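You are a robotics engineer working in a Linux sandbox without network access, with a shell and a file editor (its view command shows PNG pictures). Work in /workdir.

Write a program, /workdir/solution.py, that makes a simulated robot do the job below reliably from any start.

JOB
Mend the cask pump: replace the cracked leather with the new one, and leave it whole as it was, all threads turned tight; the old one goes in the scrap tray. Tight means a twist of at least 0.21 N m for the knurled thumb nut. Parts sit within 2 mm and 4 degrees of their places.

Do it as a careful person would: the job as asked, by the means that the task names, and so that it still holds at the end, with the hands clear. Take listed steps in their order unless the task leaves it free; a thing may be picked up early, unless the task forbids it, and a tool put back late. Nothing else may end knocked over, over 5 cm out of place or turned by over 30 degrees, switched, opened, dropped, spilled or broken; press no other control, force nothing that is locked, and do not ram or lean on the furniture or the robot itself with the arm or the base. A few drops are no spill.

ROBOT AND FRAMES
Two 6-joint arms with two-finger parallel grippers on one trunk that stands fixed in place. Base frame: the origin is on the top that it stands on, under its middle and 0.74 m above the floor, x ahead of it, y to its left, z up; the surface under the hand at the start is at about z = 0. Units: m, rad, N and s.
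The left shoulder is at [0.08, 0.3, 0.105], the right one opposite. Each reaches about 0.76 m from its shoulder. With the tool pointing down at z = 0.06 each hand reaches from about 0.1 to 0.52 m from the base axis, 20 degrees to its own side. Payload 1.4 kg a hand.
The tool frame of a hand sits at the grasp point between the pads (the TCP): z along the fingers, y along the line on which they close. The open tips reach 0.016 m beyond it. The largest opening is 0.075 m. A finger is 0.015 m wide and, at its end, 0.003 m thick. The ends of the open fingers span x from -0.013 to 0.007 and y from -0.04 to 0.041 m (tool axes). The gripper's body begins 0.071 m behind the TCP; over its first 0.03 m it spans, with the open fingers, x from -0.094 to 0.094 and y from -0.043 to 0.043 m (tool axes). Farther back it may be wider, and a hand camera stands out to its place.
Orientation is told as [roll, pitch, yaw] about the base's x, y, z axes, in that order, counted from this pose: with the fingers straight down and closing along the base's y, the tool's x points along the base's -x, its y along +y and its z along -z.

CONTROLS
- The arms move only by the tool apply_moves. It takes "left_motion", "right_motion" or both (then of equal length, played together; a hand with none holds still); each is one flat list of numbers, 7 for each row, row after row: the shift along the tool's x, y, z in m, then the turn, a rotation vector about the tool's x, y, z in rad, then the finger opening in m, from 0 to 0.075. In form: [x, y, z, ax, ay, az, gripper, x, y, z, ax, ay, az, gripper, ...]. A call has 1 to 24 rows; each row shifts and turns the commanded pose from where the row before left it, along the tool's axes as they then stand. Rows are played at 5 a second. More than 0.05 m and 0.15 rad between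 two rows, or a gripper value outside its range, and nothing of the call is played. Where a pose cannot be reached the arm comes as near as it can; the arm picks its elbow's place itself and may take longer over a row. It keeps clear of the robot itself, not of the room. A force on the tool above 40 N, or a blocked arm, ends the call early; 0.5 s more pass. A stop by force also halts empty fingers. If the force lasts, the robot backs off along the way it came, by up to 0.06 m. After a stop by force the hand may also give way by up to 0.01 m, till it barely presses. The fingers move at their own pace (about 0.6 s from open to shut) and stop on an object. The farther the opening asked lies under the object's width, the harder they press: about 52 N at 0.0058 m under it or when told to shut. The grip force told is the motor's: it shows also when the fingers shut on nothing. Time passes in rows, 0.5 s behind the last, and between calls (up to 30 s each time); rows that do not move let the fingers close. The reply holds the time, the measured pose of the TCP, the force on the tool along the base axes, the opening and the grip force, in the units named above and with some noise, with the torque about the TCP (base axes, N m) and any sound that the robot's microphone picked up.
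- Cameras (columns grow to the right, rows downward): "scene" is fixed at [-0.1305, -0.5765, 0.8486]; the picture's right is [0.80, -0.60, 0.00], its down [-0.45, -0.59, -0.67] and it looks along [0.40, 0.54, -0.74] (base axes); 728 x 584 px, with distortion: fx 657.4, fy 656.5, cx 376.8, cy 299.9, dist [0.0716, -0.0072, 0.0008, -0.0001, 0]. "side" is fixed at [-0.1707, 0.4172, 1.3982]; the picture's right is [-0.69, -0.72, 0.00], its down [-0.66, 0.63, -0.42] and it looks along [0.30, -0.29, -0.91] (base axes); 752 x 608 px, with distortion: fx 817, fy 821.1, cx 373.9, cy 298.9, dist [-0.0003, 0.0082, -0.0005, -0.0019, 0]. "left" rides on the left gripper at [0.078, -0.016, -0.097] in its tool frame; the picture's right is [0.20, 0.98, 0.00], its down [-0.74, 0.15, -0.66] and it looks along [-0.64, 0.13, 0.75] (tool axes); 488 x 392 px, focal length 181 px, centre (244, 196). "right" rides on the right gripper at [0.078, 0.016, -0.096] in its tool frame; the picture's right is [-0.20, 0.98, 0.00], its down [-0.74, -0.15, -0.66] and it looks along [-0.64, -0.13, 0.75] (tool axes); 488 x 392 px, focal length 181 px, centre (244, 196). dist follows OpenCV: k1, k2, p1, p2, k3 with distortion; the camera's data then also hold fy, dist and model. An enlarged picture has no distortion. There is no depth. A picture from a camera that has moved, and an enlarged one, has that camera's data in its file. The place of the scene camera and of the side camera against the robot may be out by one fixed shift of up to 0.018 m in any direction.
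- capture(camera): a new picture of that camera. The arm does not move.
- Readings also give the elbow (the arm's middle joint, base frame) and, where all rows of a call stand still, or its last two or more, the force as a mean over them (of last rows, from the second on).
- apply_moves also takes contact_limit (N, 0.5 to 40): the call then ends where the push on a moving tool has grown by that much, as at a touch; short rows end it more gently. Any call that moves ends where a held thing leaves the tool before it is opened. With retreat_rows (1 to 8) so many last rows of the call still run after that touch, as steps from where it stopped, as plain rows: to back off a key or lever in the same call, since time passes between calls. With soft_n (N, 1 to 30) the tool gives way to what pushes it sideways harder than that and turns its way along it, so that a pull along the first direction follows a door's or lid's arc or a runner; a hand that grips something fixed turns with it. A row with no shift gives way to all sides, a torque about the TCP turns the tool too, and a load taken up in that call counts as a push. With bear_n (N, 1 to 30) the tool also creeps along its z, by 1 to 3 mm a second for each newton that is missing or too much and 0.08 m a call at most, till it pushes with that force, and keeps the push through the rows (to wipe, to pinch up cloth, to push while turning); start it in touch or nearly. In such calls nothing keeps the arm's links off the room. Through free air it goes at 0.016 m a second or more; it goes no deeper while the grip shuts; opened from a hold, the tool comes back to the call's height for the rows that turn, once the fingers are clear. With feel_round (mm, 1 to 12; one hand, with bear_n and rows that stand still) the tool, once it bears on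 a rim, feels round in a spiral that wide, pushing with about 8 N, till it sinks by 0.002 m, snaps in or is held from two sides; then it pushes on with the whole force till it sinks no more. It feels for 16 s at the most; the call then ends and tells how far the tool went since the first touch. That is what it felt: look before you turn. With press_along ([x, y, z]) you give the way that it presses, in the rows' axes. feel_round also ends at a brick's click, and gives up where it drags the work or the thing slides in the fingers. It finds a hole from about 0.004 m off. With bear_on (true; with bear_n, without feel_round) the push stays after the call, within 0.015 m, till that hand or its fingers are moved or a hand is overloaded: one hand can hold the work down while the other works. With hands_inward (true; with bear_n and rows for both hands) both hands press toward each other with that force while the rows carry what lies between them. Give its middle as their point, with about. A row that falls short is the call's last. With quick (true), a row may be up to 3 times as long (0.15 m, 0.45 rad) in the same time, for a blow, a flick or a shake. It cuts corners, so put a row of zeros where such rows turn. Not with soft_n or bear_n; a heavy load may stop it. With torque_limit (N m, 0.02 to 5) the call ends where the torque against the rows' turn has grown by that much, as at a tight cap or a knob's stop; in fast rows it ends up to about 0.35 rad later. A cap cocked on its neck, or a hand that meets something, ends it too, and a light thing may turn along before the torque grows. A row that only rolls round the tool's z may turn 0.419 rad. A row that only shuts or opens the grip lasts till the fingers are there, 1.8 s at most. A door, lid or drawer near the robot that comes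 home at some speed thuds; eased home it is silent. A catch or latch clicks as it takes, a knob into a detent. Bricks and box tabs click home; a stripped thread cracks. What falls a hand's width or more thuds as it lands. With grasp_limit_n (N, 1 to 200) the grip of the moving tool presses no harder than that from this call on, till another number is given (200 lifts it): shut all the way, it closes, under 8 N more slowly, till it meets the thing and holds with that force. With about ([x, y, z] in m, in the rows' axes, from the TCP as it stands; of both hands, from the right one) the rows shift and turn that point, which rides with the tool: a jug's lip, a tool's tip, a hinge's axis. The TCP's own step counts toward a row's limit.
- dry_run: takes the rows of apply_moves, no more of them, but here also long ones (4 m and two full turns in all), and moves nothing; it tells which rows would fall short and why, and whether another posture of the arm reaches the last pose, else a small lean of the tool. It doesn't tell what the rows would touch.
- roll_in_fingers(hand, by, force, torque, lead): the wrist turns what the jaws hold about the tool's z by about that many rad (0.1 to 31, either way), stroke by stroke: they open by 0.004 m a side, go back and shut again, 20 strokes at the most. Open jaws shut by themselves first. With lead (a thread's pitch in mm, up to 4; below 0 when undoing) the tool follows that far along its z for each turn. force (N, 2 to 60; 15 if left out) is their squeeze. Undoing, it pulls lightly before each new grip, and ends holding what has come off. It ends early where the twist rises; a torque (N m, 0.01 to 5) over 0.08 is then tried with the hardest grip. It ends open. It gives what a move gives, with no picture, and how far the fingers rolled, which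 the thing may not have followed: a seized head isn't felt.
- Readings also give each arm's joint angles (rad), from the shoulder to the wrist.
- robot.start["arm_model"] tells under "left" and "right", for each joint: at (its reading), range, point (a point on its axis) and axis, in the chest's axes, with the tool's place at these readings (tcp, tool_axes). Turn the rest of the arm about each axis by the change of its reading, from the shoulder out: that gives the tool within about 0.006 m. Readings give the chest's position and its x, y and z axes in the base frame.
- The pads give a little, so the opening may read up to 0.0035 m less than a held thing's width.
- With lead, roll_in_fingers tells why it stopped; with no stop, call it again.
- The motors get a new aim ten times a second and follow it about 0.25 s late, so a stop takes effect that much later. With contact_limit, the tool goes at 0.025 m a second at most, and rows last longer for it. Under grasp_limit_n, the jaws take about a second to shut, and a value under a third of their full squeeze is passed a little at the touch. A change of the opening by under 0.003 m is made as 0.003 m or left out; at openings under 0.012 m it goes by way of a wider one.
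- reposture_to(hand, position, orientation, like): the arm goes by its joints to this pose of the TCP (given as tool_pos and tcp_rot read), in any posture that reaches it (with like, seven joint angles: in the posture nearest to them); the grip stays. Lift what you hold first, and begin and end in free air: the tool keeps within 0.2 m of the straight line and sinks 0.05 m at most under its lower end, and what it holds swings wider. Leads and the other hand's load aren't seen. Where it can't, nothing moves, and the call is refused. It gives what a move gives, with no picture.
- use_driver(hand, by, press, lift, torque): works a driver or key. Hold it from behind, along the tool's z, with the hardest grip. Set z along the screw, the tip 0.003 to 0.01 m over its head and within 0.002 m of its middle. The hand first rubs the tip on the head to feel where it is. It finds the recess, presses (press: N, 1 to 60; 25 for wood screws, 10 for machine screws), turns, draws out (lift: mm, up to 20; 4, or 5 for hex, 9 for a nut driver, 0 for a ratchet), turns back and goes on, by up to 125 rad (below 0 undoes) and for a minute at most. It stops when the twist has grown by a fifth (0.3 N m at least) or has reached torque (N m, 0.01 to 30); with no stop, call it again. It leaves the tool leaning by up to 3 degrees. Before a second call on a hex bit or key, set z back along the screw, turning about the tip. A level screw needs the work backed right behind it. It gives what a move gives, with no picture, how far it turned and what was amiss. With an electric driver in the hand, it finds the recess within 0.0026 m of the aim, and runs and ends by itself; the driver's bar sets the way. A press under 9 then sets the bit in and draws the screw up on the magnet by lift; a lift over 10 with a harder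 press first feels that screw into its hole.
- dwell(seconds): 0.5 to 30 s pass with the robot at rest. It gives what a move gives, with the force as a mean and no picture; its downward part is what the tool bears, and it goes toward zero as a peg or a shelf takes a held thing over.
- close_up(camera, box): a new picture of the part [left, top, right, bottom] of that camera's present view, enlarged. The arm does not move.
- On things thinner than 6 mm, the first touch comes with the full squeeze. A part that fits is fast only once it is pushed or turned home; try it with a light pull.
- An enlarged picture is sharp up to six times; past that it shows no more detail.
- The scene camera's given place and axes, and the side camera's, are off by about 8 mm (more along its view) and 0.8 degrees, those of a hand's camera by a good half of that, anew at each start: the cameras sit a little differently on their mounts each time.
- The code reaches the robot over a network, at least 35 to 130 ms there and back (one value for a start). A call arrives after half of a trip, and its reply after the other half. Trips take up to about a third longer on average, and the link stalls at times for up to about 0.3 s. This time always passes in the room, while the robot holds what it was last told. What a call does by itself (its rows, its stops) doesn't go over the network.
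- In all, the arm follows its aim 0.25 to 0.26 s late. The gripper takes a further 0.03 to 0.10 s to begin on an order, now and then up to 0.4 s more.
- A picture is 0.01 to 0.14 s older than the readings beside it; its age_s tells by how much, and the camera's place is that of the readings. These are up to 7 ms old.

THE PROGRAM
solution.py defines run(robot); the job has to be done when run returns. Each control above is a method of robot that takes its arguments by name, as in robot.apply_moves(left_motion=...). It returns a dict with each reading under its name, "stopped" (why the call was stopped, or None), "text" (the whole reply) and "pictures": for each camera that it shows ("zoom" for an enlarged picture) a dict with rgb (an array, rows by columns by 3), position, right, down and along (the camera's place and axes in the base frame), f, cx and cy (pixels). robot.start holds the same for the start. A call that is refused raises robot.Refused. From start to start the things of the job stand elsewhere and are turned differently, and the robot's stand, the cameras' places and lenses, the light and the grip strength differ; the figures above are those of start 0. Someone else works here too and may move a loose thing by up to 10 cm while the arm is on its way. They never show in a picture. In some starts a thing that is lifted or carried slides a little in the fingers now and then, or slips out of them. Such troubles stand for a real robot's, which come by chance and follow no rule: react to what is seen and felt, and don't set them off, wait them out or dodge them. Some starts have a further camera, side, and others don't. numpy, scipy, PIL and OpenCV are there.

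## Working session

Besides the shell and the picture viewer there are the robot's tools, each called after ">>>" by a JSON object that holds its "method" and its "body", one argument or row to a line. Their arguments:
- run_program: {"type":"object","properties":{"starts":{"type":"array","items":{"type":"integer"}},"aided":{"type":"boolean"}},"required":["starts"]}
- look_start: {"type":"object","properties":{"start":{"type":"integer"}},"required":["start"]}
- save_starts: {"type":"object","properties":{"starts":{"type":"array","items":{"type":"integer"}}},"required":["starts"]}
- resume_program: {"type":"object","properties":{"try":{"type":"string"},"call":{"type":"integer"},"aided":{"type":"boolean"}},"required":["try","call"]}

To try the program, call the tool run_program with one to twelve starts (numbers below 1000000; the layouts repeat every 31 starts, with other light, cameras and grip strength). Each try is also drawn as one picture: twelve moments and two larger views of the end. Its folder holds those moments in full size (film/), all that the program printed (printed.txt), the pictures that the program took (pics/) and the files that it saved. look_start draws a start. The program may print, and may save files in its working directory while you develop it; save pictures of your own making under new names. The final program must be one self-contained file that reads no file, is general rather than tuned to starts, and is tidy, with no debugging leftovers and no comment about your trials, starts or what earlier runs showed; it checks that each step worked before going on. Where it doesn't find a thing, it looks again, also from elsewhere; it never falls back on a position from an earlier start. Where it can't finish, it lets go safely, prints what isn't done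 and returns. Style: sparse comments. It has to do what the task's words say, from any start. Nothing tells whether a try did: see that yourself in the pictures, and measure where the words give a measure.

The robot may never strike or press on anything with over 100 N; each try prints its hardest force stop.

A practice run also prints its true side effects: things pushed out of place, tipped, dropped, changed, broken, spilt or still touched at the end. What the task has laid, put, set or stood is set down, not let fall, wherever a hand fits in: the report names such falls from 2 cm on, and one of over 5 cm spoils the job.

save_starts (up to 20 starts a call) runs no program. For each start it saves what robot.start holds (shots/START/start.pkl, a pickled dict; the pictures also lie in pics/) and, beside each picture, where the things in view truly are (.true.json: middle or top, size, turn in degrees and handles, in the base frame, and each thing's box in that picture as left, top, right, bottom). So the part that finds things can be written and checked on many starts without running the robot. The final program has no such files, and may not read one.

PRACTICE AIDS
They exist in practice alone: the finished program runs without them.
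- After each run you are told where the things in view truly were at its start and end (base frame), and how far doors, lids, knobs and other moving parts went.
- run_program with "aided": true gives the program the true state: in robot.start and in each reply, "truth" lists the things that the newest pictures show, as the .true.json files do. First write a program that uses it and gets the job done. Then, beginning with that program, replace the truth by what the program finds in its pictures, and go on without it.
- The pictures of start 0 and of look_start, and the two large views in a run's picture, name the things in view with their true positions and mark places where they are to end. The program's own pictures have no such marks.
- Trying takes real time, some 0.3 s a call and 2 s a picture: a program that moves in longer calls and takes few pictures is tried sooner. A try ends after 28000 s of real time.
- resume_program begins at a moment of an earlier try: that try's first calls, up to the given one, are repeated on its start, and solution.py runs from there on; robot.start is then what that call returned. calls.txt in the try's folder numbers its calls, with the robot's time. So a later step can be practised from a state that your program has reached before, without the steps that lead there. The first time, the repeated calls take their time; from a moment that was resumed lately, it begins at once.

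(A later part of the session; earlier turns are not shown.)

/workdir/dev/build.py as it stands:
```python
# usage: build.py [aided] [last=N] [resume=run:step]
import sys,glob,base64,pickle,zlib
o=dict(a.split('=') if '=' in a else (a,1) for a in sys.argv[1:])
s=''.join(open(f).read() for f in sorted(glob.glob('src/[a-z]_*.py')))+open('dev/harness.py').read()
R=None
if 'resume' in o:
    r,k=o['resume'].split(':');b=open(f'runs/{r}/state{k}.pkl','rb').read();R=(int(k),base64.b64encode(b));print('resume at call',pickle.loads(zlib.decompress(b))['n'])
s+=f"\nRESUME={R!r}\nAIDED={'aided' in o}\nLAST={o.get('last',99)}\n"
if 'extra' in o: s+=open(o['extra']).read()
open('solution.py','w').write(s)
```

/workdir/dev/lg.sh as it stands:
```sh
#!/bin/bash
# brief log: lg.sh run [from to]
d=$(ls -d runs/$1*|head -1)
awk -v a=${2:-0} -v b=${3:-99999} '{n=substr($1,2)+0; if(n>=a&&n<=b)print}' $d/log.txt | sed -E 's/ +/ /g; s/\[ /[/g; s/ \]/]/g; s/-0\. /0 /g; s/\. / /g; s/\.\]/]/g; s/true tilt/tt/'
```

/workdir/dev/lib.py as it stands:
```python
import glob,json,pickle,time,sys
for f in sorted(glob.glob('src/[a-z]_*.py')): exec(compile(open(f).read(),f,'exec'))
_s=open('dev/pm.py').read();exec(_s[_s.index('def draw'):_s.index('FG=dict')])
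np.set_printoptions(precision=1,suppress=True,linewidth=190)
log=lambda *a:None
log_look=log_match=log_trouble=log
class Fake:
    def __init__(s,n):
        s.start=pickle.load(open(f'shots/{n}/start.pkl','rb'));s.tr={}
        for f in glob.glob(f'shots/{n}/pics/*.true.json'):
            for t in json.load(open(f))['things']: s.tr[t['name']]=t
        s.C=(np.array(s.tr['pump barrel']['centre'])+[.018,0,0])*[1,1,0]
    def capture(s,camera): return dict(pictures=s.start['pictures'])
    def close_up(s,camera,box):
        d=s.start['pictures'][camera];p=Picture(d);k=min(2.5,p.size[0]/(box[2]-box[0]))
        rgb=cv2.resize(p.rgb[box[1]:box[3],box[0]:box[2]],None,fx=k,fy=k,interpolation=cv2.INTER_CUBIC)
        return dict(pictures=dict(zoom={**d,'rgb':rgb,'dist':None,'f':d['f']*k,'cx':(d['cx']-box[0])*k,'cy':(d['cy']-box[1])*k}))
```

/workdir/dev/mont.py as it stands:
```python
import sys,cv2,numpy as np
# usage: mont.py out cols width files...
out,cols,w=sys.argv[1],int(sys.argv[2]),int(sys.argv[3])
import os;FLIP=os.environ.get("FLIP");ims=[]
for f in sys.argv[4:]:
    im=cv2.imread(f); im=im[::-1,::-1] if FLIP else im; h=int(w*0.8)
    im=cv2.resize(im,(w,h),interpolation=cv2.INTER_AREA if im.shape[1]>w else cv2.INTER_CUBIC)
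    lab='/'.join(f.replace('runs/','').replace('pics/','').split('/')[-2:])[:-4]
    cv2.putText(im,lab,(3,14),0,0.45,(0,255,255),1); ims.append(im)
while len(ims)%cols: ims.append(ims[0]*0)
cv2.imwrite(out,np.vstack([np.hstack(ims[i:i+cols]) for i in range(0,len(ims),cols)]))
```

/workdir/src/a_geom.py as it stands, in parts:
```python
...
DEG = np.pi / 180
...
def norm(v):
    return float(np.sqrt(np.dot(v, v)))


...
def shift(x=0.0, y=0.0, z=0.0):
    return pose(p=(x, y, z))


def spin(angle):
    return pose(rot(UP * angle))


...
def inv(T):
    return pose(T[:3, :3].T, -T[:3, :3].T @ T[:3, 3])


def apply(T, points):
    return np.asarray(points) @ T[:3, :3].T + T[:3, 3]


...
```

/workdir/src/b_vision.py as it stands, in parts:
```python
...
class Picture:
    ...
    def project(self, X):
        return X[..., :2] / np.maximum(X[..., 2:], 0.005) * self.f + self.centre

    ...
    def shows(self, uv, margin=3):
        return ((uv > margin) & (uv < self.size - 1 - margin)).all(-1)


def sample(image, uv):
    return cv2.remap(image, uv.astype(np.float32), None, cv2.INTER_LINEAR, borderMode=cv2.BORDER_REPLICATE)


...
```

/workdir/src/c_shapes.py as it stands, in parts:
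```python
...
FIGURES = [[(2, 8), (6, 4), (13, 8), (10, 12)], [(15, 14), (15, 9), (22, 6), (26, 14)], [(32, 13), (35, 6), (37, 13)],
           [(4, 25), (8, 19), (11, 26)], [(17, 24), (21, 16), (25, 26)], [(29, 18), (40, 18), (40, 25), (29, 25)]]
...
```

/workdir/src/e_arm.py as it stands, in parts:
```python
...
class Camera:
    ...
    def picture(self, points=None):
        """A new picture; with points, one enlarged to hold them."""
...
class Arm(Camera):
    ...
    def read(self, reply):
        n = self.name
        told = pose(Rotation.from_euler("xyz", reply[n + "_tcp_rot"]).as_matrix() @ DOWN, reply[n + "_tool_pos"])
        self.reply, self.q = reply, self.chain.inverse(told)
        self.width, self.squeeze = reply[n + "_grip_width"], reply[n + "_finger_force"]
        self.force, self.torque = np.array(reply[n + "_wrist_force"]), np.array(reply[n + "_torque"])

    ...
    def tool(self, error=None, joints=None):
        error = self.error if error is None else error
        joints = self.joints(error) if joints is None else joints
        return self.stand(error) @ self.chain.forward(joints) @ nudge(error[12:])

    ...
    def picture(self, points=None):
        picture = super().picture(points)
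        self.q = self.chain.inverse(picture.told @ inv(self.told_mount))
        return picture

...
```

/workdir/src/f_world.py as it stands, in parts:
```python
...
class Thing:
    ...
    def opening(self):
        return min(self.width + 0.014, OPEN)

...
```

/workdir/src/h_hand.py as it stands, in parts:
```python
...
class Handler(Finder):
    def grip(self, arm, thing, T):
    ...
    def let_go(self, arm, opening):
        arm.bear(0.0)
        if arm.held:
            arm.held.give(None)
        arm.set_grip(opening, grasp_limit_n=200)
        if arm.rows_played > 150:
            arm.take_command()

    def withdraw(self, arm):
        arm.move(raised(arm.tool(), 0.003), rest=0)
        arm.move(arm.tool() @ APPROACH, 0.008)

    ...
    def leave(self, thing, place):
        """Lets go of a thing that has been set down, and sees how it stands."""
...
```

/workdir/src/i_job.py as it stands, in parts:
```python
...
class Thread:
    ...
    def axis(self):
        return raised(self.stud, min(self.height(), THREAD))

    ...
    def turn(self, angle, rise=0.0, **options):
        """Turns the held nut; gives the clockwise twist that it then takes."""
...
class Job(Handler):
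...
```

```bash
cd /workdir && for s in 3 25; do dev/lg.sh 030_start$s | grep -v " turn \|look . OK\|match pump\|mount" | cut -c1-190 | uniq; done
```

```text
[0 0s] STEP 0 survey cpu 0
[18 14s] leaflet [(0.92, array([509.9, 506.1]), 6), (0.72, array([501 , 495.1]), 6), (0.93, array([507.8, 526]), 6), (0.19, array([374.8, -345.7]), 36)] [[0.509, 0.535, 0.133]]
[36 54s] match tray from [-528.5 146.9 1456.1] q0.97 at [-39.8 -271 -1.7] lean 1 yaw -0 err[0.5 -1.1 -1.7] tt 0
[38 54s] match new leather from [-528.5 146.9 1456.1] q0.99 at [16.9 232.7 19.4] lean 178 yaw -178 err[-5.4 -0.3 -0.3] tt 0
[38 54s] STEP 1 take_off_nuts cpu 16
[38 54s] strokes left 41 -90 -50 4.5
[472 627s] pull 1.0 [1.6 0.1 -6.8]
[482 640s] pull 0.8 [0.8 -1.3 -8]
[492 652s] pull 7.0 [-0.2 0.2 -3]
[495 659s] look l FAIL q0.99/98 [-1.8 -1.2 1.2] | nut q0.48/27 d[0 0 0.2 6.2 -0.2 0.1] at[129.2 77 12.1] lean 1.4 err[-0.6 -1 0.6] tt 1
[498 661s] look l FAIL q0.96/54 [-1.4 -0.4 -0.5] | nut q0.50/38 d[0 0.1 0 11.5 0 0.1] at[132 77.8 5.3] lean 1.2 err[-0.8 -0.3 1.8] tt 7
[499 662s] lowered nut [4.2 0.6 1.7 -4 -11.5 5.1] [-1.8 0.6 3.7]
[503 667s] strokes right 45 40 130 14.9
[729 998s] pull -0.3 [-4.4 -2.6 -4.5]
[739 1012s] pull 5.5 [-2.1 -0.8 -2.1]
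[746 1024s] lowered nut [-0.6 1.9 -1.6 4.8 -2.6 3.6] [0.3 -0.8 2.4]
[750 1028s] STEP 2 take_off_barrel cpu 32
[750 1028s] take barrel left 1.0 -60 55
[765 1055s] look l FAIL q0.00/0 [0 0 0] | barrel q0.51/200 d[-0.5 1.8 0.8 -2.8 -4.2 3.6] at[179.5 -40.2 34.8] lean 0.8 err[0.9 -1.8 1.6] tt 1
[766 1055s] look l FAIL q0.00/0 [0 0 0] | barrel q0.55/198 d[-0.9 2.7 0.9 -1.3 -4.9 10.6] at[179.1 -39.4 35] lean 0.8 err[0.4 -1.2 1.8] tt 1
[768 1057s] look l FAIL q0.00/0 [0 0 0] | barrel q0.45/193 d[0.3 0.5 0.3 2.2 -1 1] at[178.9 -41.3 7.1] lean 0.8 err[0.6 -3.2 1] tt 1
[769 1059s] lowered barrel [8.5 -0.6 0.9 1.6 -24.7 3.6] [-1 0 0.2]
[775 1065s] STEP 3 scrap_old cpu 34
[775 1065s] take cracked leather left 1.0 -75 40
[797 1094s] lowered cracked leather [2.1 -2.7 0.7 -11.3 -0.9 -2.1] [-1.1 1.1 5]
[801 1098s] STEP 4 seat_new cpu 36
[801 1098s] hand over new leather left 163 [36.1 -178.2 374.6]
[804 1109s] look l FAIL q0.44/78 [0.2 -0.9 0.7] | new leather q0.26/53 d[4.4 3.7 0.1 -0.6 0.4 0.4] at[12.3 236.2 19.4] lean 178.4 err[-9.9 3.2 -0.3] tt 0
[804 1109s] TROUBLE the new leather isn't seen ['persist:1665', 'seat_new:1596', 'take:1280', 'hand_over:1311', 'pick:1223']
[810 1115s] match new leather from [-528.5 146.9 1456.1] q0.99 at [16.9 232.7 19.4] lean 178 yaw 179 err[-5.4 -0.3 -0.3] tt 0
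[812 1118s] match new leather from [-111.8 140.6 178.1] q0.97 at [22.4 237.2 -0.1] lean 1 yaw -1 err[0.5 4.2 -0.4] tt 0
[812 1118s] take new leather left 1.0 -44 31
[835 1151s] lowered new leather [0.4 0.8 -0.6 -0.7 -2.6 2.3] [-0.1 0.3 3.6]
[840 1156s] STEP 5 refit_barrel cpu 41
[842 1158s] match new leather from [-95.5 139.8 172.9] q0.97 at [0.3 0.5 69.9] lean 0 yaw 0 err[0.3 -0.5 -0.3] tt 0
[842 1158s] take barrel left 1.0 -60 55
[867 1194s] above [0.1 0.1 -0.3 0.8 3.8 1.2] [0.2 0.2 -6.6]
[875 1201s] above [1.4 1.5 1 0.6 -5.9 6.9] [0.8 0 -4.6]
[876 1205s] lowered barrel [8.1 -6.9 17 -35.6 -57.2 -6.6] [-1.9 6 3.6]
[877 1208s] lowered barrel [9.5 -7.6 15.4 -30.9 -48.9 -15.4] [-1.4 0.4 -2.8]
[880 1213s] look r FAIL q0.94/370 [-0.2 0.1 -0.2] | barrel q0.30/148 d[-1.9 2.1 0.9 -15 -8.9 -7.1] at[0.3 2.9 100] lean 1.0 err[1.9 1.1 -2.2] tt 6
[881 1215s] above [0.3 0.3 0.5 0 -0.7 0.7] [1.2 0.7 -4]
[882 1215s] look r FAIL q0.96/370 [-0.3 0.2 -0.2] | barrel q0.13/143 d[0 0.1 0.2 -2.1 -0.5 -0.5] at[0.3 0.4 98.7] lean 0.1 err[3.5 -2.4 -2.3] tt 6
[884 1217s] above [0.5 -0.2 0.4 -1.5 -2.2 0.6] [0.2 1.2 -3.2]
[885 1220s] lowered barrel [10.5 -6.7 14 -29.9 -52.4 0.8] [-1.2 -0.8 1.1]
[886 1224s] lowered barrel [11.7 -9.3 13.9 -36.4 -49.2 -16.6] [0.8 -0.1 -6.7]
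[889 1229s] look r FAIL q0.97/375 [-0.4 0.3 -0.4] | barrel q0.29/152 d[-1.9 2.1 1.4 -14 -11 -5.2] at[0.5 2.2 100.7] lean 1.3 err[1.9 0.6 -1.5] tt 7
[896 1236s] above [0.3 -0.9 1 -0.9 -1.1 -4.5] [0 0.1 -2.8]
[897 1236s] look r FAIL q0.96/369 [-0.5 0.3 -0.5] | barrel q0.16/142 d[-0.1 0.1 0.4 -2 0 -0.4] at[0.3 -0.7 99.3] lean 0.2 err[3.5 -2.4 -2.6] tt 7
[904 1243s] above [1 -0.3 1.2 -2.2 -3.1 0.4] [-0.7 -1.6 -3]
[905 1246s] lowered barrel [11.5 -8 13.9 -33.2 -50.3 1.9] [-1.5 -0.2 1.1]
[906 1250s] lowered barrel [11.9 -10 12.9 -31.4 -54.7 -19.5] [-0.3 -1.7 -6.2]
[909 1255s] look r FAIL q0.97/374 [-0.4 0.3 -0.6] | barrel q0.28/152 d[-0.9 1.4 0.8 -12.4 -9 -2.3] at[0.7 -0.2 100.6] lean 1.2 err[2.9 -1 -1.6] tt 7
[916 1262s] above [0.9 -0.3 1.1 -2.1 -3.1 1.5] [2 0.7 -2.4]
[917 1262s] look r FAIL q0.95/375 [-0.4 0.4 -0.6] | barrel q0.17/142 d[0 0.1 0.3 -3 -0.4 -0] at[0.9 -0.2 99.4] lean 0.4 err[3.9 -2.8 -2.7] tt 7
[924 1269s] above [0.5 -1 0.8 -1.3 -4.6 -1.7] [-0.2 0.1 -0.2]
[925 1272s] lowered barrel [10.8 -9 14.3 -39.4 -54.6 -14.3] [-1 -0.7 0.4]
[926 1276s] lowered barrel [11.4 -9.5 13.5 -33.8 -54.6 -18.5] [-0.7 0.3 -4.8]
[929 1281s] look r FAIL q0.96/373 [-0.6 0.2 -0.5] | barrel q0.32/146 d[-1.3 1.8 0.9 -9.4 -5.2 -4.5] at[0.8 1 100.1] lean 0.9 err[2.4 -1 -2] tt 7
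[936 1288s] above [1.4 -0.6 0.5 -2.2 -5 -0] [-0.5 2.3 -2.2]
[937 1288s] look r FAIL q0.97/372 [-0.6 0.2 -0.6] | barrel q0.14/146 d[0 0.1 0.4 -1.8 0.1 0.2] at[1.4 -0.5 99] lean 0.4 err[3.3 -3.2 -3] tt 6
[944 1295s] above [2.1 0.7 0.8 -1.4 -4.6 6.7] [-0.6 -0.6 -4.9]
[945 1298s] lowered barrel [10.5 -8.6 13.8 -35.8 -54.6 -7.9] [-0.6 -0.7 0.3]
[946 1302s] lowered barrel [12.3 -9.3 12.8 -31 -55.8 -21.3] [0.3 -0.8 -5.8]
[948 1307s] TROUBLE the barrel doesn't go down over the studs ['persist:1665', 'refit_barrel:1625']
[955 1317s] lowered barrel [5.2 -2.3 0.7 -5.8 -13.5 -6.5] [-0.2 0.2 -2.1]
[965 1334s] match new leather from [-95.1 138.1 173.6] q1.00 at [-0.4 0.2 69.5] lean 0 yaw -0 err[-0.4 -0.8 -0.7] tt 0
[965 1334s] take barrel left 1.0 -59 55
[985 1365s] above [0.2 -0.4 0.2 -0.7 -1.8 4.9] [2.7 1.2 -4.2]
[993 1372s] above [-0.8 -0.2 -0.3 1.9 1.8 -4.7] [-0.2 -0.9 -7.5]
[994 1376s] lowered barrel [2.2 0.9 0.2 2.6 -3.5 4.9] [-0.3 0.1 -3.3]
[999 1381s] STEP 6 put_on_nuts cpu 46
[999 1381s] strokes left 41 -85 -55 4.3
[999 1381s] take nut left 1.0 -119 41
[1004 1395s] look l FAIL q0.86/126 [0.3 -0.7 0.7] | nut q0.00/41 d[0 0 0 0 0 0] at[138.5 76.5 0.2] lean 0.4 err[46.4 85.5 -0.3] tt 0
[1004 1395s] TROUBLE the nut isn't seen ['persist:1665', 'put_on_nuts:1630', 'run_down:1516', 'set_on:1497', 'take:1277', 'pick:1223']
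[1007 1399s] match nut none
[1008 1399s] match nut none
[1009 1399s] match nut from [-528.5 146.9 1456.1] q0.46 at [-21.1 -14.1 38.3] lean 91 yaw 41 err[-120.1 -9.9 29.1] tt 0
[1010 1399s] match nut from [-528.5 146.9 1456.1] q0.50 at [-2.6 -64.1 87.3] lean 177 yaw 179 err[-94.4 -54.8 69.8] tt 0
[1012 1399s] match nut from [-528.5 146.9 1456.1] q0.18 at [419.9 74.9 6.7] lean 50 yaw -1 err[334.4 83.8 3.2] tt 0
[1013 1399s] match nut from [-528.5 146.9 1456.1] q0.41 at [465.5 515.8 -0.9] lean 4 yaw -1 err[373.4 525.5 -1.4] tt 0
[1014 1399s] match nut from [-528.5 146.9 1456.1] q0.29 at [415.7 28.3 7] lean 53 yaw 2 err[330.4 37.5 3.2] tt 0
[1015 1399s] match nut from [-528.5 146.9 1456.1] q0.45 at [471.5 414.2 6.8] lean 50 yaw 3 err[386 423.7 3.2] tt 0
[1016 1399s] match nut from [-528.5 146.9 1456.1] q0.23 at [433.4 -321.3 13.8] lean 89 yaw -2 err[344.9 -178.2 5] tt 0
[1018 1399s] match nut from [-488 -624.1 763.8] q0.86 at [92 -8.2 -0.2] lean 0 yaw 0 err[0 0.9 -0.7] tt 0
[1020 1418s] match nut from [78.5 180.6 66.5] q0.95 at [91.4 -8.9 0.2] lean 0 yaw -1 err[-0.6 0.1 -0.3] tt 0
[1020 1418s] strokes left 41 -85 -55 4.3
[1020 1418s] TROUBLE no hand can take the nut ['persist:1665', 'put_on_nuts:1630', 'run_down:1516', 'set_on:1497', 'take:1280', 'hand_over:1325']
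[1020 1418s] strokes left 41 -85 -55 4.3
[1020 1418s] TROUBLE no hand can take the nut ['persist:1665', 'put_on_nuts:1630', 'run_down:1516', 'set_on:1497', 'take:1280', 'hand_over:1325']
[1020 1418s] strokes left 41 -85 -55 4.3
[1020 1418s] TROUBLE no hand can take the nut ['persist:1665', 'put_on_nuts:1630', 'run_down:1516', 'set_on:1497', 'take:1280', 'hand_over:1325']
[1020 1418s] strokes left 41 -85 -55 4.3
[1020 1418s] TROUBLE no hand can take the nut ['persist:1665', 'put_on_nuts:1630', 'run_down:1516', 'set_on:1497', 'take:1280', 'hand_over:1325']
[1020 1418s] strokes left 41 -85 -55 4.3
[1020 1418s] TROUBLE no hand can take the nut ['persist:1665', 'put_on_nuts:1630', 'run_down:1516', 'set_on:1497', 'take:1280', 'hand_over:1325']
[1020 1418s] strokes left 41 -85 -55 4.3
[1020 1418s] TROUBLE no hand can take the nut ['persist:1665', 'put_on_nuts:1630', 'run_down:1516', 'set_on:1497', 'take:1280', 'hand_over:1325']
[1020 1418s] strokes left 41 -85 -55 4.3
[1020 1418s] TROUBLE no hand can take the nut ['persist:1665', 'put_on_nuts:1630', 'run_down:1516', 'set_on:1497', 'take:1280', 'hand_over:1325']
[1020 1418s] TROUBLE no hand can take the nut ['run:1739', 'persist:1670', 'persist:1665', 'put_on_nuts:1630', 'run_down:1516', 'set_on:1497', 'take:1280', 'hand_over:1325']
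[0 0s] STEP 0 survey cpu 1
[18 14s] leaflet [(0.41, array([362.2, -188.9]), -6), (0.43, array([393.6, 632.1]), 36), (0.26, array([838.4, 706.2]), -6), (0.2, array([690., -320]), 0)] [[0.398, 0.472, 0.133]]
[36 53s] match tray from [-1008.2 -669 701.7] q0.85 at [-39 -270.1 -0.3] lean 1 yaw 179 err[1.2 0 -0.3] tt 0
[38 53s] match new leather from [-1008.2 -669 701.7] q0.90 at [114.4 -38.8 0.6] lean 1 yaw 1 err[-0.6 0.2 0.3] tt 0
[38 53s] STEP 1 take_off_nuts cpu 16
[38 53s] strokes left 37 -110 -70 4.7
[472 642s] pull 1.2 [-0.6 -3 -7]
[482 655s] pull 6.0 [-0.9 -0.4 -1.7]
[488 665s] lowered nut [0.9 -1.4 -0.3 -1.6 0.3 -2.7] [-1.1 -0.5 3.1]
[493 670s] strokes right 45 40 135 17.3
[717 1008s] pull -1.9 [-4 1.3 -7.9]
[731 1027s] pull -2.1 [-3.6 2.5 -9.5]
[742 1043s] pull 10.2 [-0.6 0 -0.9]
[749 1055s] lowered nut [0.7 2.5 -0.8 5 -7.4 0] [-0.7 -1.3 2.6]
[753 1058s] STEP 2 take_off_barrel cpu 31
[753 1058s] take barrel left 0.96 -75 55
[756 1068s] look l FAIL q0.43/42 [-0.2 0.1 -0.3] | barrel q0.94/147 d[1.4 -1.7 0.5 0.2 -1.8 -7.2] at[1.4 -1.7 75.5] lean 0.1 err[1.6 -1.6 0.5] tt 0
[756 1068s] TROUBLE the barrel isn't seen ['persist:1665', 'take_off_barrel:1575', 'set_aside:1563', 'take:1277', 'pick:1223']
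[762 1077s] match barrel from [-150.4 144.1 208.9] q0.94 at [2.2 -0.5 75.5] lean 0 yaw 1 err[2.5 -0.9 0.5] tt 0
[762 1077s] take barrel left 0.98 -76 55
[764 1082s] look l FAIL q0.43/44 [-0.1 0.1 -0.3] | barrel q0.96/151 d[-0.8 -0.3 0.3 -1.4 -3.2 -14] at[1.4 -0.8 75.7] lean 0.2 err[1.5 -0.9 0.7] tt 0
[764 1082s] TROUBLE the barrel isn't seen ['persist:1665', 'take_off_barrel:1575', 'set_aside:1563', 'take:1277', 'pick:1223']
[770 1090s] match barrel from [-149.9 144.4 209.4] q0.95 at [2.3 -0.3 75.6] lean 0 yaw 1 err[2.5 -0.7 0.6] tt 0
[770 1090s] take barrel left 0.98 -76 55
[775 1098s] look l FAIL q0.31/42 [0.4 0.2 0.1] | barrel q0.86/183 d[-1.4 -0.7 -0.2 -0.7 0.5 -1.9] at[0.1 -1.9 75.7] lean 0.2 err[0.2 -1.9 0.7] tt 0
[775 1098s] TROUBLE the barrel isn't between the fingers ['persist:1665', 'take_off_barrel:1575', 'set_aside:1563', 'take:1277', 'pick:1231']
[780 1106s] match barrel from [-150.8 144.2 209.3] q0.93 at [1.1 -0.9 75.1] lean 0 yaw -0 err[1.7 -2.2 0.2] tt 0
[780 1106s] take barrel left 0.96 -75 55
[794 1128s] look l FAIL q0.00/14 [0 0 0] | barrel q0.26/180 d[-0.1 -2.9 2.4 -35 -2.2 -1.6] at[98.1 191.3 40.9] lean 3.6 err[4.4 1 -0.2] tt 8
[799 1132s] look l FAIL q0.25/60 [-0.2 -0.1 -0.1] | barrel q0.66/179 d[0 0 -0.1 -0.2 3.6 0.6] at[93.2 198.6 9.8] lean 0.6 err[2.3 0.3 2.7] tt 2
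[800 1135s] lowered barrel [7.2 0.6 3.9 9.6 -26.7 -9.8] [-0.9 -0.4 -1]
[806 1141s] look l FAIL q0.16/74 [-0.3 -0.1 -1] | barrel q0.56/154 d[-0.5 0.2 0.2 0.4 -1.2 -2.1] at[97.9 201.4 0.2] lean 0.1 err[4.8 2.3 0.2] tt 0
[806 1141s] TROUBLE the barrel doesn't stand where it was put ['persist:1665', 'take_off_barrel:1575', 'set_aside:1564', 'park:1392', 'put:1369', 'leave:1355']
[813 1150s] match barrel from [-1008.2 -669 701.7] q0.31 at [171.6 457.4 33.7] lean 91 yaw 7 err[17.3 250.8 -25.4] tt 0
[815 1150s] match barrel from [-1008.2 -669 701.7] q0.27 at [71.5 435.6 63.7] lean 106 yaw -148 err[27.7 188.6 -43.7] tt 0
[816 1150s] match barrel from [-1008.2 -669 701.7] q0.14 at [36.5 114 58] lean 91 yaw 66 err[-64.3 -145.7 -1.4] tt 0
[817 1150s] match barrel from [-1008.2 -669 701.7] q0.24 at [155.7 370.4 28] lean 63 yaw -32 err[44.4 253.6 -28] tt 0
[818 1150s] match barrel from [-1008.2 -669 701.7] q0.23 at [129.5 523.9 63.1] lean 107 yaw -47 err[101.1 385.5 -45.4] tt 0
[819 1150s] match barrel from [-1008.2 -669 701.7] q0.21 at [-52.7 -99.5 37.2] lean 92 yaw -100 err[-112.3 -211.9 -23.7] tt 0
[821 1150s] match barrel from [-469.2 -459.6 890.8] q0.99 at [94.7 200.8 1.1] lean 0 yaw 45 err[1 1.7 1] tt 0
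[823 1222s] match barrel from [-107.9 133.3 218.1] q1.00 at [100.2 202.4 1.6] lean 0 yaw 46 err[6.3 3.5 1.5] tt 0
[823 1222s] STEP 3 scrap_old cpu 115
[823 1222s] take cracked leather left 0.91 -90 40
[845 1259s] lowered cracked leather [-0.1 -0.3 -0.5 -1.3 0.6 0.6] [0.8 -2.1 0.9]
[849 1262s] STEP 4 seat_new cpu 118
[849 1262s] take new leather left 1.0 -106 30
[871 1294s] lowered new leather [-0.8 0.3 0.5 3.4 2.3 2.4] [0.4 3.2 8.5]
[877 1300s] STEP 5 refit_barrel cpu 119
[879 1302s] match new leather from [-53.4 159.4 172.6] q0.93 at [0.1 -0.7 70.5] lean 0 yaw -2 err[0.1 0.3 0.3] tt 0
[879 1302s] take barrel left 1.0 -76 55
[882 1310s] look l FAIL q0.19/88 [-0.5 -0.2 -0.6] | barrel q0.95/152 d[-2.8 1.3 0.2 0.5 -1.6 -9.5] at[97.3 201.3 1.8] lean 0.5 err[3.3 2.4 1.7] tt 0
[882 1310s] TROUBLE the barrel isn't seen ['persist:1665', 'refit_barrel:1608', 'take:1277', 'pick:1223']
[888 1318s] match barrel from [-1008.2 -669 701.7] q0.28 at [57.6 413.1 69.1] lean 113 yaw 47 err[15.5 166.4 -36.9] tt 0
[890 1318s] match barrel from [-1008.2 -669 701.7] q0.26 at [74.6 434.8 64.3] lean 107 yaw -149 err[28 186.6 -44] tt 0
[891 1318s] match barrel from [-1008.2 -669 701.7] q0.25 at [70.8 452.6 61.4] lean 106 yaw 117 err[52.5 300.6 -46.3] tt 0
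[892 1318s] match barrel from [-1008.2 -669 701.7] q0.23 at [130.2 517.6 64] lean 107 yaw -46 err[101.7 379.4 -44.4] tt 0
[893 1318s] match barrel from [-1008.2 -669 701.7] q0.16 at [-11.4 -94.7 34.6] lean 91 yaw -3 err[-168.8 -281.6 -25.4] tt 0
[895 1318s] match barrel from [-469.2 -459.6 890.8] q1.00 at [94.7 201 1] lean 1 yaw 45 err[1 1.8 0.9] tt 0
[897 1384s] match barrel from [-108.9 131.5 218.3] q0.98 at [99.9 201.5 1.8] lean 0 yaw 45 err[6 2.7 1.7] tt 0
[899 1396s] match new leather from [-54.6 157.3 172.3] q0.95 at [-0.3 -1.1 70.9] lean 0 yaw -1 err[-0.3 -0.1 0.6] tt 0
[899 1396s] take barrel left 1.0 -75 55
[905 1408s] look l FAIL q0.19/78 [-0.1 -0.4 0.1] | barrel q0.88/199 d[1.2 0.7 0 0.2 -0.8 3.3] at[97 201.2 2] lean 0.5 err[3 2.3 1.9] tt 0
[905 1408s] TROUBLE the barrel isn't between the fingers ['persist:1665', 'refit_barrel:1608', 'take:1277', 'pick:1231']
[911 1416s] match barrel from [-1008.2 -669 701.7] q0.28 at [57.7 412.9 69.5] lean 113 yaw 47 err[18.2 164 -36.5] tt 0
[913 1416s] match barrel from [-1008.2 -669 701.7] q0.27 at [170.9 354.7 30.5] lean 62 yaw -21 err[18.4 155.6 -24.9] tt 0
[914 1416s] match barrel from [-1008.2 -669 701.7] q0.23 at [159.4 367.4 29.6] lean 64 yaw -35 err[53.7 250.2 -28.3] tt 0
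[915 1416s] match barrel from [-1008.2 -669 701.7] q0.24 at [129.9 517.5 64.2] lean 107 yaw -46 err[104.5 377.2 -44.3] tt 0
[916 1416s] match barrel from [-1008.2 -669 701.7] q0.16 at [-121 -86.7 0.4] lean 0 yaw -88 err[-199.6 -256.5 0.3] tt 0
[917 1416s] match barrel from [-1008.2 -669 701.7] q0.16 at [-84.7 1.2 34.4] lean 91 yaw 176 err[-86.5 -183.1 -25.1] tt 0
[919 1416s] match barrel from [-469.2 -459.6 890.8] q0.98 at [92.6 202 1] lean 1 yaw 41 err[0.9 1.7 0.9] tt 0
[921 1497s] match barrel from [-109.6 135.7 218.8] q0.97 at [97.1 203.7 2.3] lean 1 yaw 41 err[5.2 3.8 2.2] tt 0
[923 1509s] match new leather from [-54.4 158.1 172.6] q0.92 at [0.3 -0.7 70.5] lean 0 yaw -1 err[0.3 0.3 0.3] tt 0
[923 1509s] take barrel left 1.0 -71 55
[925 1515s] look l FAIL q0.18/99 [-0.4 -0.2 0.2] | barrel q0.95/160 d[-2.3 0.6 0 1 -1.9 -6] at[95 202.7 2.3] lean 0.6 err[3 2.7 2.1] tt 0
[925 1515s] TROUBLE the barrel isn't seen ['persist:1665', 'refit_barrel:1608', 'take:1277', 'pick:1223']
[932 1523s] match barrel from [-1008.2 -669 701.7] q0.27 at [58.3 413.4 69.2] lean 113 yaw 46 err[18.8 164.4 -36.7] tt 0
[934 1523s] match barrel from [-1008.2 -669 701.7] q0.25 at [169.8 361.6 30.7] lean 62 yaw -21 err[17.9 158.9 -24.9] tt 0
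[935 1523s] match barrel from [-1008.2 -669 701.7] q0.24 at [125.3 513 66.5] lean 107 yaw -46 err[99.9 372.7 -42.2] tt 0
[936 1523s] match barrel from [-1008.2 -669 701.7] q0.24 at [131.2 518.1 64.2] lean 107 yaw -46 err[105.4 377.8 -44.7] tt 0
[937 1523s] match barrel from [-1008.2 -669 701.7] q0.19 at [-53.1 -99.5 37.4] lean 92 yaw -98 err[-108.6 -214.3 -23.6] tt 0
[938 1523s] match barrel from [-1008.2 -669 701.7] q0.15 at [-83.7 -1.5 34.5] lean 91 yaw 167 err[-85.6 -183.9 -24.9] tt 0
[940 1523s] match barrel from [-469.2 -459.6 890.8] q0.99 at [92.4 202.1 1] lean 1 yaw 41 err[0.8 1.8 0.9] tt 0
[942 1603s] match barrel from [-110.4 132.2 217.8] q0.98 at [97 202.3 2.3] lean 0 yaw 41 err[5 2.4 2.2] tt 0
[944 1614s] match new leather from [-55.4 157.8 171.3] q0.95 at [-0.2 -1.1 70.8] lean 0 yaw -1 err[-0.2 -0.1 0.5] tt 0
[944 1614s] take barrel left 1.0 -71 55
[946 1620s] look l FAIL q0.27/104 [-0.4 -0.2 0.1] | barrel q0.96/162 d[-1.3 1.5 0 1.2 -2.5 -3.2] at[95 202.5 2.2] lean 0.6 err[2.9 2.5 2.1] tt 0
[946 1620s] TROUBLE the barrel isn't seen ['persist:1665', 'refit_barrel:1608', 'take:1277', 'pick:1223']
[952 1628s] match barrel from [-1008.2 -669 701.7] q0.25 at [81.9 434 71.4] lean 115 yaw -158 err[45.5 188.5 -37.4] tt 0
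[954 1628s] match barrel from [-1008.2 -669 701.7] q0.26 at [75 435.1 64] lean 106 yaw -150 err[31.4 184.8 -44.1] tt 0
[955 1628s] match barrel from [-1008.2 -669 701.7] q0.24 at [124.6 512.5 66.7] lean 107 yaw -46 err[99.2 372 -42] tt 0
[956 1628s] match barrel from [-1008.2 -669 701.7] q0.22 at [132.6 519.8 62.8] lean 107 yaw -47 err[107.2 379.8 -45.2] tt 0
[957 1628s] match barrel from [-1008.2 -669 701.7] q0.18 at [-156.3 -61.2 63.8] lean 106 yaw -96 err[-163.3 -258.2 -43.4] tt 0
[959 1628s] match barrel from [-469.2 -459.6 890.8] q0.99 at [92.5 202.2 1.1] lean 1 yaw 41 err[0.9 1.8 1] tt 0
[961 1702s] match barrel from [-110.6 134.1 218.5] q0.97 at [97 203.5 2.5] lean 0 yaw 41 err[5.1 3.6 2.4] tt 0
[963 1713s] match new leather from [-54 157.7 173] q0.93 at [0.3 -0.9 70.6] lean 0 yaw -1 err[0.3 0.2 0.4] tt 0
[963 1713s] take barrel left 1.0 -71 55
[965 1720s] look l FAIL q0.23/100 [-0.5 -0.2 0.1] | barrel q0.97/160 d[-2.2 0.4 0 1 -2.4 -8.8] at[95.1 202.3 2.4] lean 0.6 err[3 2.4 2.3] tt 0
[965 1720s] TROUBLE the barrel isn't seen ['persist:1665', 'refit_barrel:1608', 'take:1277', 'pick:1223']
[973 1729s] match barrel from [-1008.2 -669 701.7] q0.28 at [58.9 413.7 69.4] lean 113 yaw 46 err[19.1 164.6 -36.7] tt 0
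[975 1729s] match barrel from [-1008.2 -669 701.7] q0.26 at [81.7 432.6 71.6] lean 115 yaw -160 err[43.6 185.6 -36.5] tt 0
[976 1729s] match barrel from [-1008.2 -669 701.7] q0.25 at [159.6 367.6 29.4] lean 64 yaw -35 err[54.1 250.4 -28.3] tt 0
[977 1729s] match barrel from [-1008.2 -669 701.7] q0.22 at [136.7 549 63.4] lean 105 yaw -61 err[122 395.4 -42.8] tt 0
[978 1729s] match barrel from [-1008.2 -669 701.7] q0.19 at [-54.6 -99.5 36.6] lean 92 yaw -113 err[-105 -216.1 -24] tt 0
[980 1729s] match barrel from [-469.2 -459.6 890.8] q0.99 at [92.4 202.1 0.9] lean 1 yaw 41 err[0.9 1.8 0.8] tt 0
[982 1798s] match barrel from [-109.7 134.1 219.9] q0.98 at [97.1 203.6 2.2] lean 0 yaw 41 err[5.3 3.6 2.1] tt 0
[984 1809s] match new leather from [-56.5 157.2 172.6] q0.95 at [-0.9 -1.3 70.9] lean 0 yaw -1 err[-0.9 -0.3 0.7] tt 0
[984 1809s] take new leather left 1.0 -89 30
[1007 1836s] lowered new leather [0.3 0.3 0.6 3.4 1.4 0.6] [-0.1 3.6 6.5]
[1012 1841s] take barrel left 1.0 -71 55
[1015 1849s] look l FAIL q0.39/103 [-0.9 -0.3 0.1] | barrel q0.96/162 d[-3.2 1.2 0 1.1 -1.6 -5.1] at[93.9 202.4 2.1] lean 0.5 err[2 2.4 2] tt 0
[1015 1849s] TROUBLE the barrel isn't seen ['persist:1665', 'refit_barrel:1608', 'take:1277', 'pick:1223']
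[1022 1857s] match barrel from [-1008.2 -669 701.7] q0.29 at [59.6 414.4 69.5] lean 113 yaw 46 err[19.5 165.1 -36.6] tt 0
[1024 1857s] match barrel from [-1008.2 -669 701.7] q0.30 at [170.9 354.9 30.2] lean 62 yaw -21 err[18.4 155.8 -25.1] tt 0
[1025 1857s] match barrel from [-1008.2 -669 701.7] q0.23 at [129.9 517.4 64.2] lean 107 yaw -46 err[104.5 377 -44.3] tt 0
[1026 1857s] match barrel from [-1008.2 -669 701.7] q0.23 at [159 366.9 30.4] lean 65 yaw -34 err[53.1 249.7 -28.4] tt 0
[1027 1857s] match barrel from [-1008.2 -669 701.7] q0.20 at [-53.4 -100.3 36.6] lean 92 yaw -101 err[-111.1 -214.4 -24.1] tt 0
[1029 1857s] match barrel from [-469.2 -459.6 890.8] q0.98 at [92.4 202.1 1] lean 1 yaw 41 err[0.9 1.8 0.9] tt 0
[1031 1922s] match barrel from [-110.5 132.4 217.9] q0.98 at [96.9 202.6 2.3] lean 0 yaw 41 err[5 2.6 2.2] tt 0
[1033 1932s] match new leather from [-54.4 157.6 172.2] q0.95 at [0.8 -0.7 70.8] lean 0 yaw -1 err[0.8 0.2 0.5] tt 0
[1033 1932s] take barrel left 1.0 -71 55
[1035 1938s] look l FAIL q0.28/101 [-0.6 -0.3 -0] | barrel q0.96/162 d[-1.7 1.5 0 1 -2.2 -4.4] at[94.6 202.6 2.3] lean 0.6 err[2.6 2.5 2.1] tt 0
[1035 1938s] TROUBLE the barrel isn't seen ['persist:1665', 'refit_barrel:1608', 'take:1277', 'pick:1223']
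[1041 1946s] match barrel from [-1008.2 -669 701.7] q0.26 at [57.8 412.9 69.3] lean 113 yaw 47 err[18.3 164 -36.6] tt 0
[1043 1946s] match barrel from [-1008.2 -669 701.7] q0.27 at [170.7 361.8 30.7] lean 63 yaw -21 err[18.7 159.3 -25.1] tt 0
[1044 1946s] match barrel from [-1008.2 -669 701.7] q0.24 at [158.9 366.7 30.2] lean 65 yaw -33 err[52.8 249.4 -28.1] tt 0
[1045 1946s] match barrel from [-1008.2 -669 701.7] q0.24 at [130.3 517.8 64] lean 107 yaw -46 err[104.9 377.6 -44.5] tt 0
[1046 1946s] match barrel from [-1008.2 -669 701.7] q0.21 at [-52.1 -99.7 37] lean 92 yaw -97 err[-110.1 -213.7 -23.9] tt 0
[1048 1946s] match barrel from [-469.2 -459.6 890.8] q0.99 at [92.4 202.1 1] lean 1 yaw 41 err[0.8 1.8 0.9] tt 0
[1050 2013s] match barrel from [-110.3 135.7 219.9] q0.98 at [96.7 204.1 2.1] lean 0 yaw 41 err[5 4 2] tt 0
[1052 2025s] match new leather from [-55.1 159.3 171.8] q0.95 at [1.2 -0.5 70.8] lean 0 yaw -1 err[1.2 0.5 0.6] tt 0
[1052 2025s] take barrel left 1.0 -71 55
[1054 2032s] look l FAIL q0.26/105 [-0.5 -0.3 -0.1] | barrel q0.95/160 d[-2.5 0.5 0 1 -2.6 -6.2] at[94.5 202.9 2.1] lean 0.6 err[2.6 2.7 2] tt 0
[1054 2032s] TROUBLE the barrel isn't seen ['persist:1665', 'refit_barrel:1608', 'take:1277', 'pick:1223']
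[1054 2032s] TROUBLE the barrel isn't seen ['run:1739', 'persist:1670', 'persist:1665', 'refit_barrel:1608', 'take:1277', 'pick:1223']
```

```bash
cd /workdir && R=runs/030_start25; grep -h mount $R/log.txt runs/030_start3/log.txt; dev/lg.sh 030_start25 0 60 | grep look | cut -c1-150; ls $R/pics | head -30 | tr '\n' ' '; python dev/mont.py /tmp/a.jpg 3 560 $R/fit0756.jpg $R/fit0794.jpg $R/fit0882.jpg runs/030_start3/fit0765.jpg $(ls $R/pics/*_scene.png | sed -n 2p) $(ls $R/pics/*_left.png | sed -n 2p)
```

```text
[2 1s] mount left 0.98 [-5.8  1.7 -2.   1.8 -4.7 -1.5]
[4 2s] mount right 0.91 [ 0.7  1.2 -0.4 -1.   1.6  1.5]
[19 14s] mount left 0.99 [-5.8  1.6 -1.8  1.9 -4.9 -1.5]
[21 24s] mount right 0.94 [ 0.7  1.2 -0.3 -0.8  1.5  1.2]
[2 1s] mount left 0.94 [ 3.5  2.9  7.3 -1.4  0.2 -3.7]
[4 2s] mount right 0.81 [-3.9  4.2  1.2 -1.5 -3.  -3.1]
[19 14s] mount left 0.85 [ 3.5  2.9  7.4 -1.2  0.4 -3.9]
[20 14s] mount right 0.98 [-3.7  4.2  1.5 -1.5 -3.7 -3.7]
[24 32s] look l OK q0.98/169 [-5.9 19.2 -4] | barrel q0.99/85 d[-0.1 0 0 0 0.1 0.3] at[-0.1 0 75] lean 0.0 err[0.3 0 0] tt 0
[26 36s] look l OK q0.98/95 [3.9 0.1 4.4] | barrel q0.93/129 d[0.1 0.1 0 0.1 0.1 -0.3] at[0 0.1 75] lean 0.0 err[0.3 0.1 0.1] tt 0
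[29 45s] look r OK q0.94/125 [12.8 3.3 -15.1] | barrel q0.90/92 d[0 0 0 0 0.1 -0.2] at[0 0.1 75] lean 0.0 err[0.3 0.1 0.1] tt 0
[31 48s] look r OK q0.95/156 [0.2 2 0.7] | barrel q0.94/115 d[0 -0.1 0 0.1 0 -0.4] at[0 0 75] lean 0.0 err[0.3 0 0.1] tt 0
[40 61s] look l OK q0.79/168 [3.9 3.8 -3.8] 
[43 64s] look l OK q0.94/276 [-0.1 -0.1 0.7] | nut q0.97/63 d[0.1 0 -0.3 -1 1.9 -0.1] at[0.1 64 79.7] lean 0.1 err[0.2 0 -0.8] tt 0
[53 78s] look l OK q0.93/272 [0.1 -0.3 0.1] | nut q0.99/80 d[0.1 0 0 -0.5 0.8 -0.2] at[0.1 64 80] lean 0.1 err[0.1 0 -0.5] tt 0
000_left.json 000_left.png 000_right.json 000_right.png 000_scene.json 000_scene.png 000_side.json 000_side.png 002_zoom.json 002_zoom.png 004_zoom.json 004_zoom.png 005_zoom.json 005_zoom.png 006_zoom.json 006_zoom.png 007_zoom.json 007_zoom.png 008_zoom.json 008_zoom.png 012_zoom.json 012_zoom.png 013_zoom.json 013_zoom.png 014_zoom.json 014_zoom.png 016_zoom.json 016_zoom.png 017_side.json 017_side.png 
```

View /tmp/a.jpg

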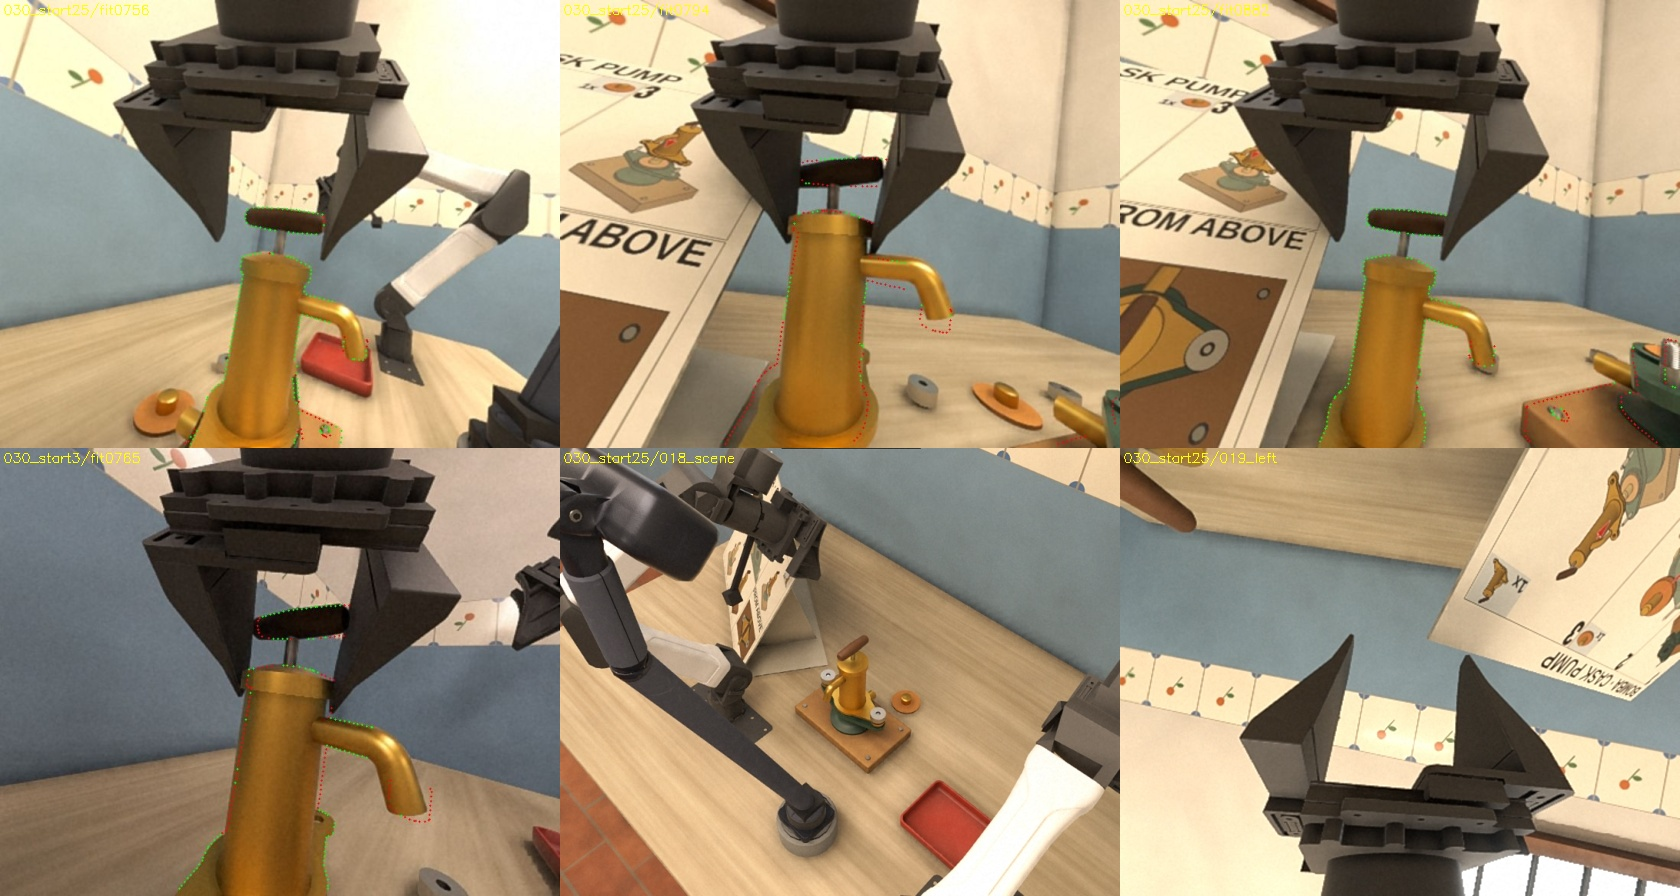

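```bash
cd /workdir && cat > dev/t19.py <<'E'
exec(open('dev/lib.py').read())
pairs=[]
for corners in FIGURES:
    for a, b in zip(np.array(corners), np.roll(corners, -1, 0)):
        out = 1.0 * (b - a)[::-1] * [1, -1] / norm(b - a)
        pairs += [(p + out, p - out) for p in np.linspace(a, b, int(norm(b - a) / 2) + 2)[1:-1]]
P=np.array(pairs);D=[]
for s in range(31):
    r=Fake(s);t=r.tr['leaflet'];T=shift(*t['centre'][:2])@spin((t['yaw']+90)*DEG)
    for cam in ('scene','side'):
        p=Picture(r.start['pictures'][cam]);D.append((p,inv(p.told)@T,np.log(p.smooth[...,2]+14),cam))
off=np.array(list(product(np.arange(-.07,.071,.005),np.arange(-.05,.051,.005),[0])))
for ang in (22,27,32):
  for dv in (0,1,2,3):
    L=(30-dv-P[...,1])*.0099;X=np.stack([-.096+L*np.sin(ang*DEG),.21-P[...,0]/100,L*np.cos(ang*DEG)],-1);R=[]
    for p,T,b,cam in D:
        uv=p.project(apply(T,X.reshape(-1,3)+off[:,None]));v=(sample(b,uv)*p.shows(uv)).reshape(len(off),-1,2)
        sc=(np.clip((v[...,0]-v[...,1])/.25,-1,1)*(v.prod(-1)>0)).mean(1);R.append([sc.max(),*off[sc.argmax()][:2]*1000])
    R=np.array(R);print(ang,dv,round(R[:,0].mean(),3),np.median(R[::2,1:],0),np.median(R[1::2,1:],0),R[:,1:].std(0))
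E
OMP_NUM_THREADS=1 python dev/t19.py
cat > dev/x20.py <<'E'

def probe(self):
    for th in self.threads:
        def true():
            th.arm.picture(); t=min((x for x in SPY.truth if 'nut' in x['name']),key=lambda x:norm(x['centre']-JOB.C-th.stud[:3,3])); return t['yaw']
        def tw():
            a=th.arm;a.read(SPY.dwell(seconds=0.6));return round((a.torque + np.cross(a.tool()[:3, 3] - th.stud[:3, 3], a.force))[2],2)
        th.grip(th.high);log('P start',true(),tw())
        for k in range(10): t=th.turn(-4*DEG);log('P in',round(th.turned/DEG),round(t,2),tw(),tw(),true())
        self.let_go(th.arm,th.nut.opening());th.nut.T=th.axis();self.withdraw(th.arm)
        for j in range(3):
            th.grip(th.low);log('P start',true(),tw())
            for k in range(7): t=th.turn(8*DEG);log('P out',round(th.turned/DEG),round(t,2),tw(),true())
        th.leave()
Job.stand_back=probe
E
python dev/build.py resume=030_start0:8 extra=dev/x20.py
```

```text
22 0 0.568 [  5. -10.] [ 5. -0.] [15.  17.4]
22 1 0.556 [15. -0.] [15. -0.] [15.  16.1]
22 2 0.544 [25.  5.] [25. -0.] [19.4 17. ]
22 3 0.525 [40. 15.] [35.  5.] [16.8 20.8]
27 0 0.649 [ -5. -10.] [-5. -0.] [13.4 15.2]
27 1 0.64 [ 5. -0.] [ 5. -0.] [13.9 15.9]
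27 2 0.622 [15. 10.] [15. -0.] [14.1 18.5]
27 3 0.6 [25. 15.] [30.  5.] [17.8 21.5]
32 0 0.671 [-5. -0.] [-10.  -0.] [13.  15.8]
32 1 0.664 [ 5. 10.] [ 0. -0.] [13.8 17.5]
32 2 0.645 [15. 15.] [10.  5.] [16.3 19.7]
32 3 0.624 [30. 25.] [20.  5.] [19.1 24.4]
resume at call 1503
```

```bash
cd /workdir && sed -i 's/for ang in (22,27,32)/for ang in (30,33,36,39)/; s/for dv in (0,1,2,3)/for dv in (0,1)/' dev/t19.py && OMP_NUM_THREADS=1 python dev/t19.py
```

```text
30 0 0.674 [-5. -5.] [-5. -0.] [13.4 14.9]
30 1 0.667 [5. 5.] [ 5. -0.] [13.7 15.6]
33 0 0.663 [-10.  -0.] [-10.  -0.] [13.1 14.6]
33 1 0.658 [ 0. 10.] [ 0. -0.] [14.2 17.1]
36 0 0.636 [-10.   5.] [-15.  -0.] [13.  16.4]
36 1 0.629 [ 0. 15.] [ 0. -0.] [15.  19.6]
39 0 0.603 [-10.  10.] [-15.  -0.] [14.6 18.1]
39 1 0.595 [ 0. 15.] [-5.  5.] [16.2 20.1]
```

>>> {"method": "resume_program", "body": {
  "try": "030_start0",
  "call": 1503,
  "aided": true
}}

```text
start 0: the program ran to its end; ended at 2554 s after 306 calls; force stops 0; side effects: none; picture: runs/031_start0/film.png
truly, at the start (base frame, m): new leather middle [0.154, 0.122, 0.01], turned -126.0 degrees; pump barrel middle [0.239, -0.05, 0.151], turned -90.0 degrees; knurled thumb nut middle [0.257, 0.014, 0.089], turned -90.0 degrees; knurled thumb nut middle [0.257, -0.114, 0.089], turned -90.0 degrees; scrap top [0.217, -0.32, 0.004], turned -90.0 degrees; leaflet middle [0.516, 0.344, 0.133], turned -82.0 degrees; scrap tray middle [0.217, -0.32, 0.011], turned -90.0 degrees
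truly, at the end (base frame, m): new leather middle [0.257, -0.049, 0.08], turned -99.0 degrees; pump barrel middle [0.238, -0.051, 0.151], turned -90.0 degrees; knurled thumb nut middle [0.257, 0.014, 0.089], turned 96.0 degrees; knurled thumb nut middle [0.257, -0.114, 0.089], turned 31.0 degrees; cracked leather middle [0.215, -0.32, 0.014], turned -149.0 degrees; scrap top [0.217, -0.32, 0.004], turned -90.0 degrees; scrap tray middle [0.217, -0.32, 0.011], turned -90.0 degrees; leaflet middle [0.516, 0.344, 0.133], turned -82.0 degrees
ALL DONE
```

```bash
cd /workdir && dev/lg.sh 031 | grep " P \|TEXT\|STOP" | cut -d' ' -f3- | paste - - - | column -t; grep -o "'[a-z_]*':" -h runs/031_start0/log.txt | sort | uniq -c
```

```text
bash: column: command not found
```

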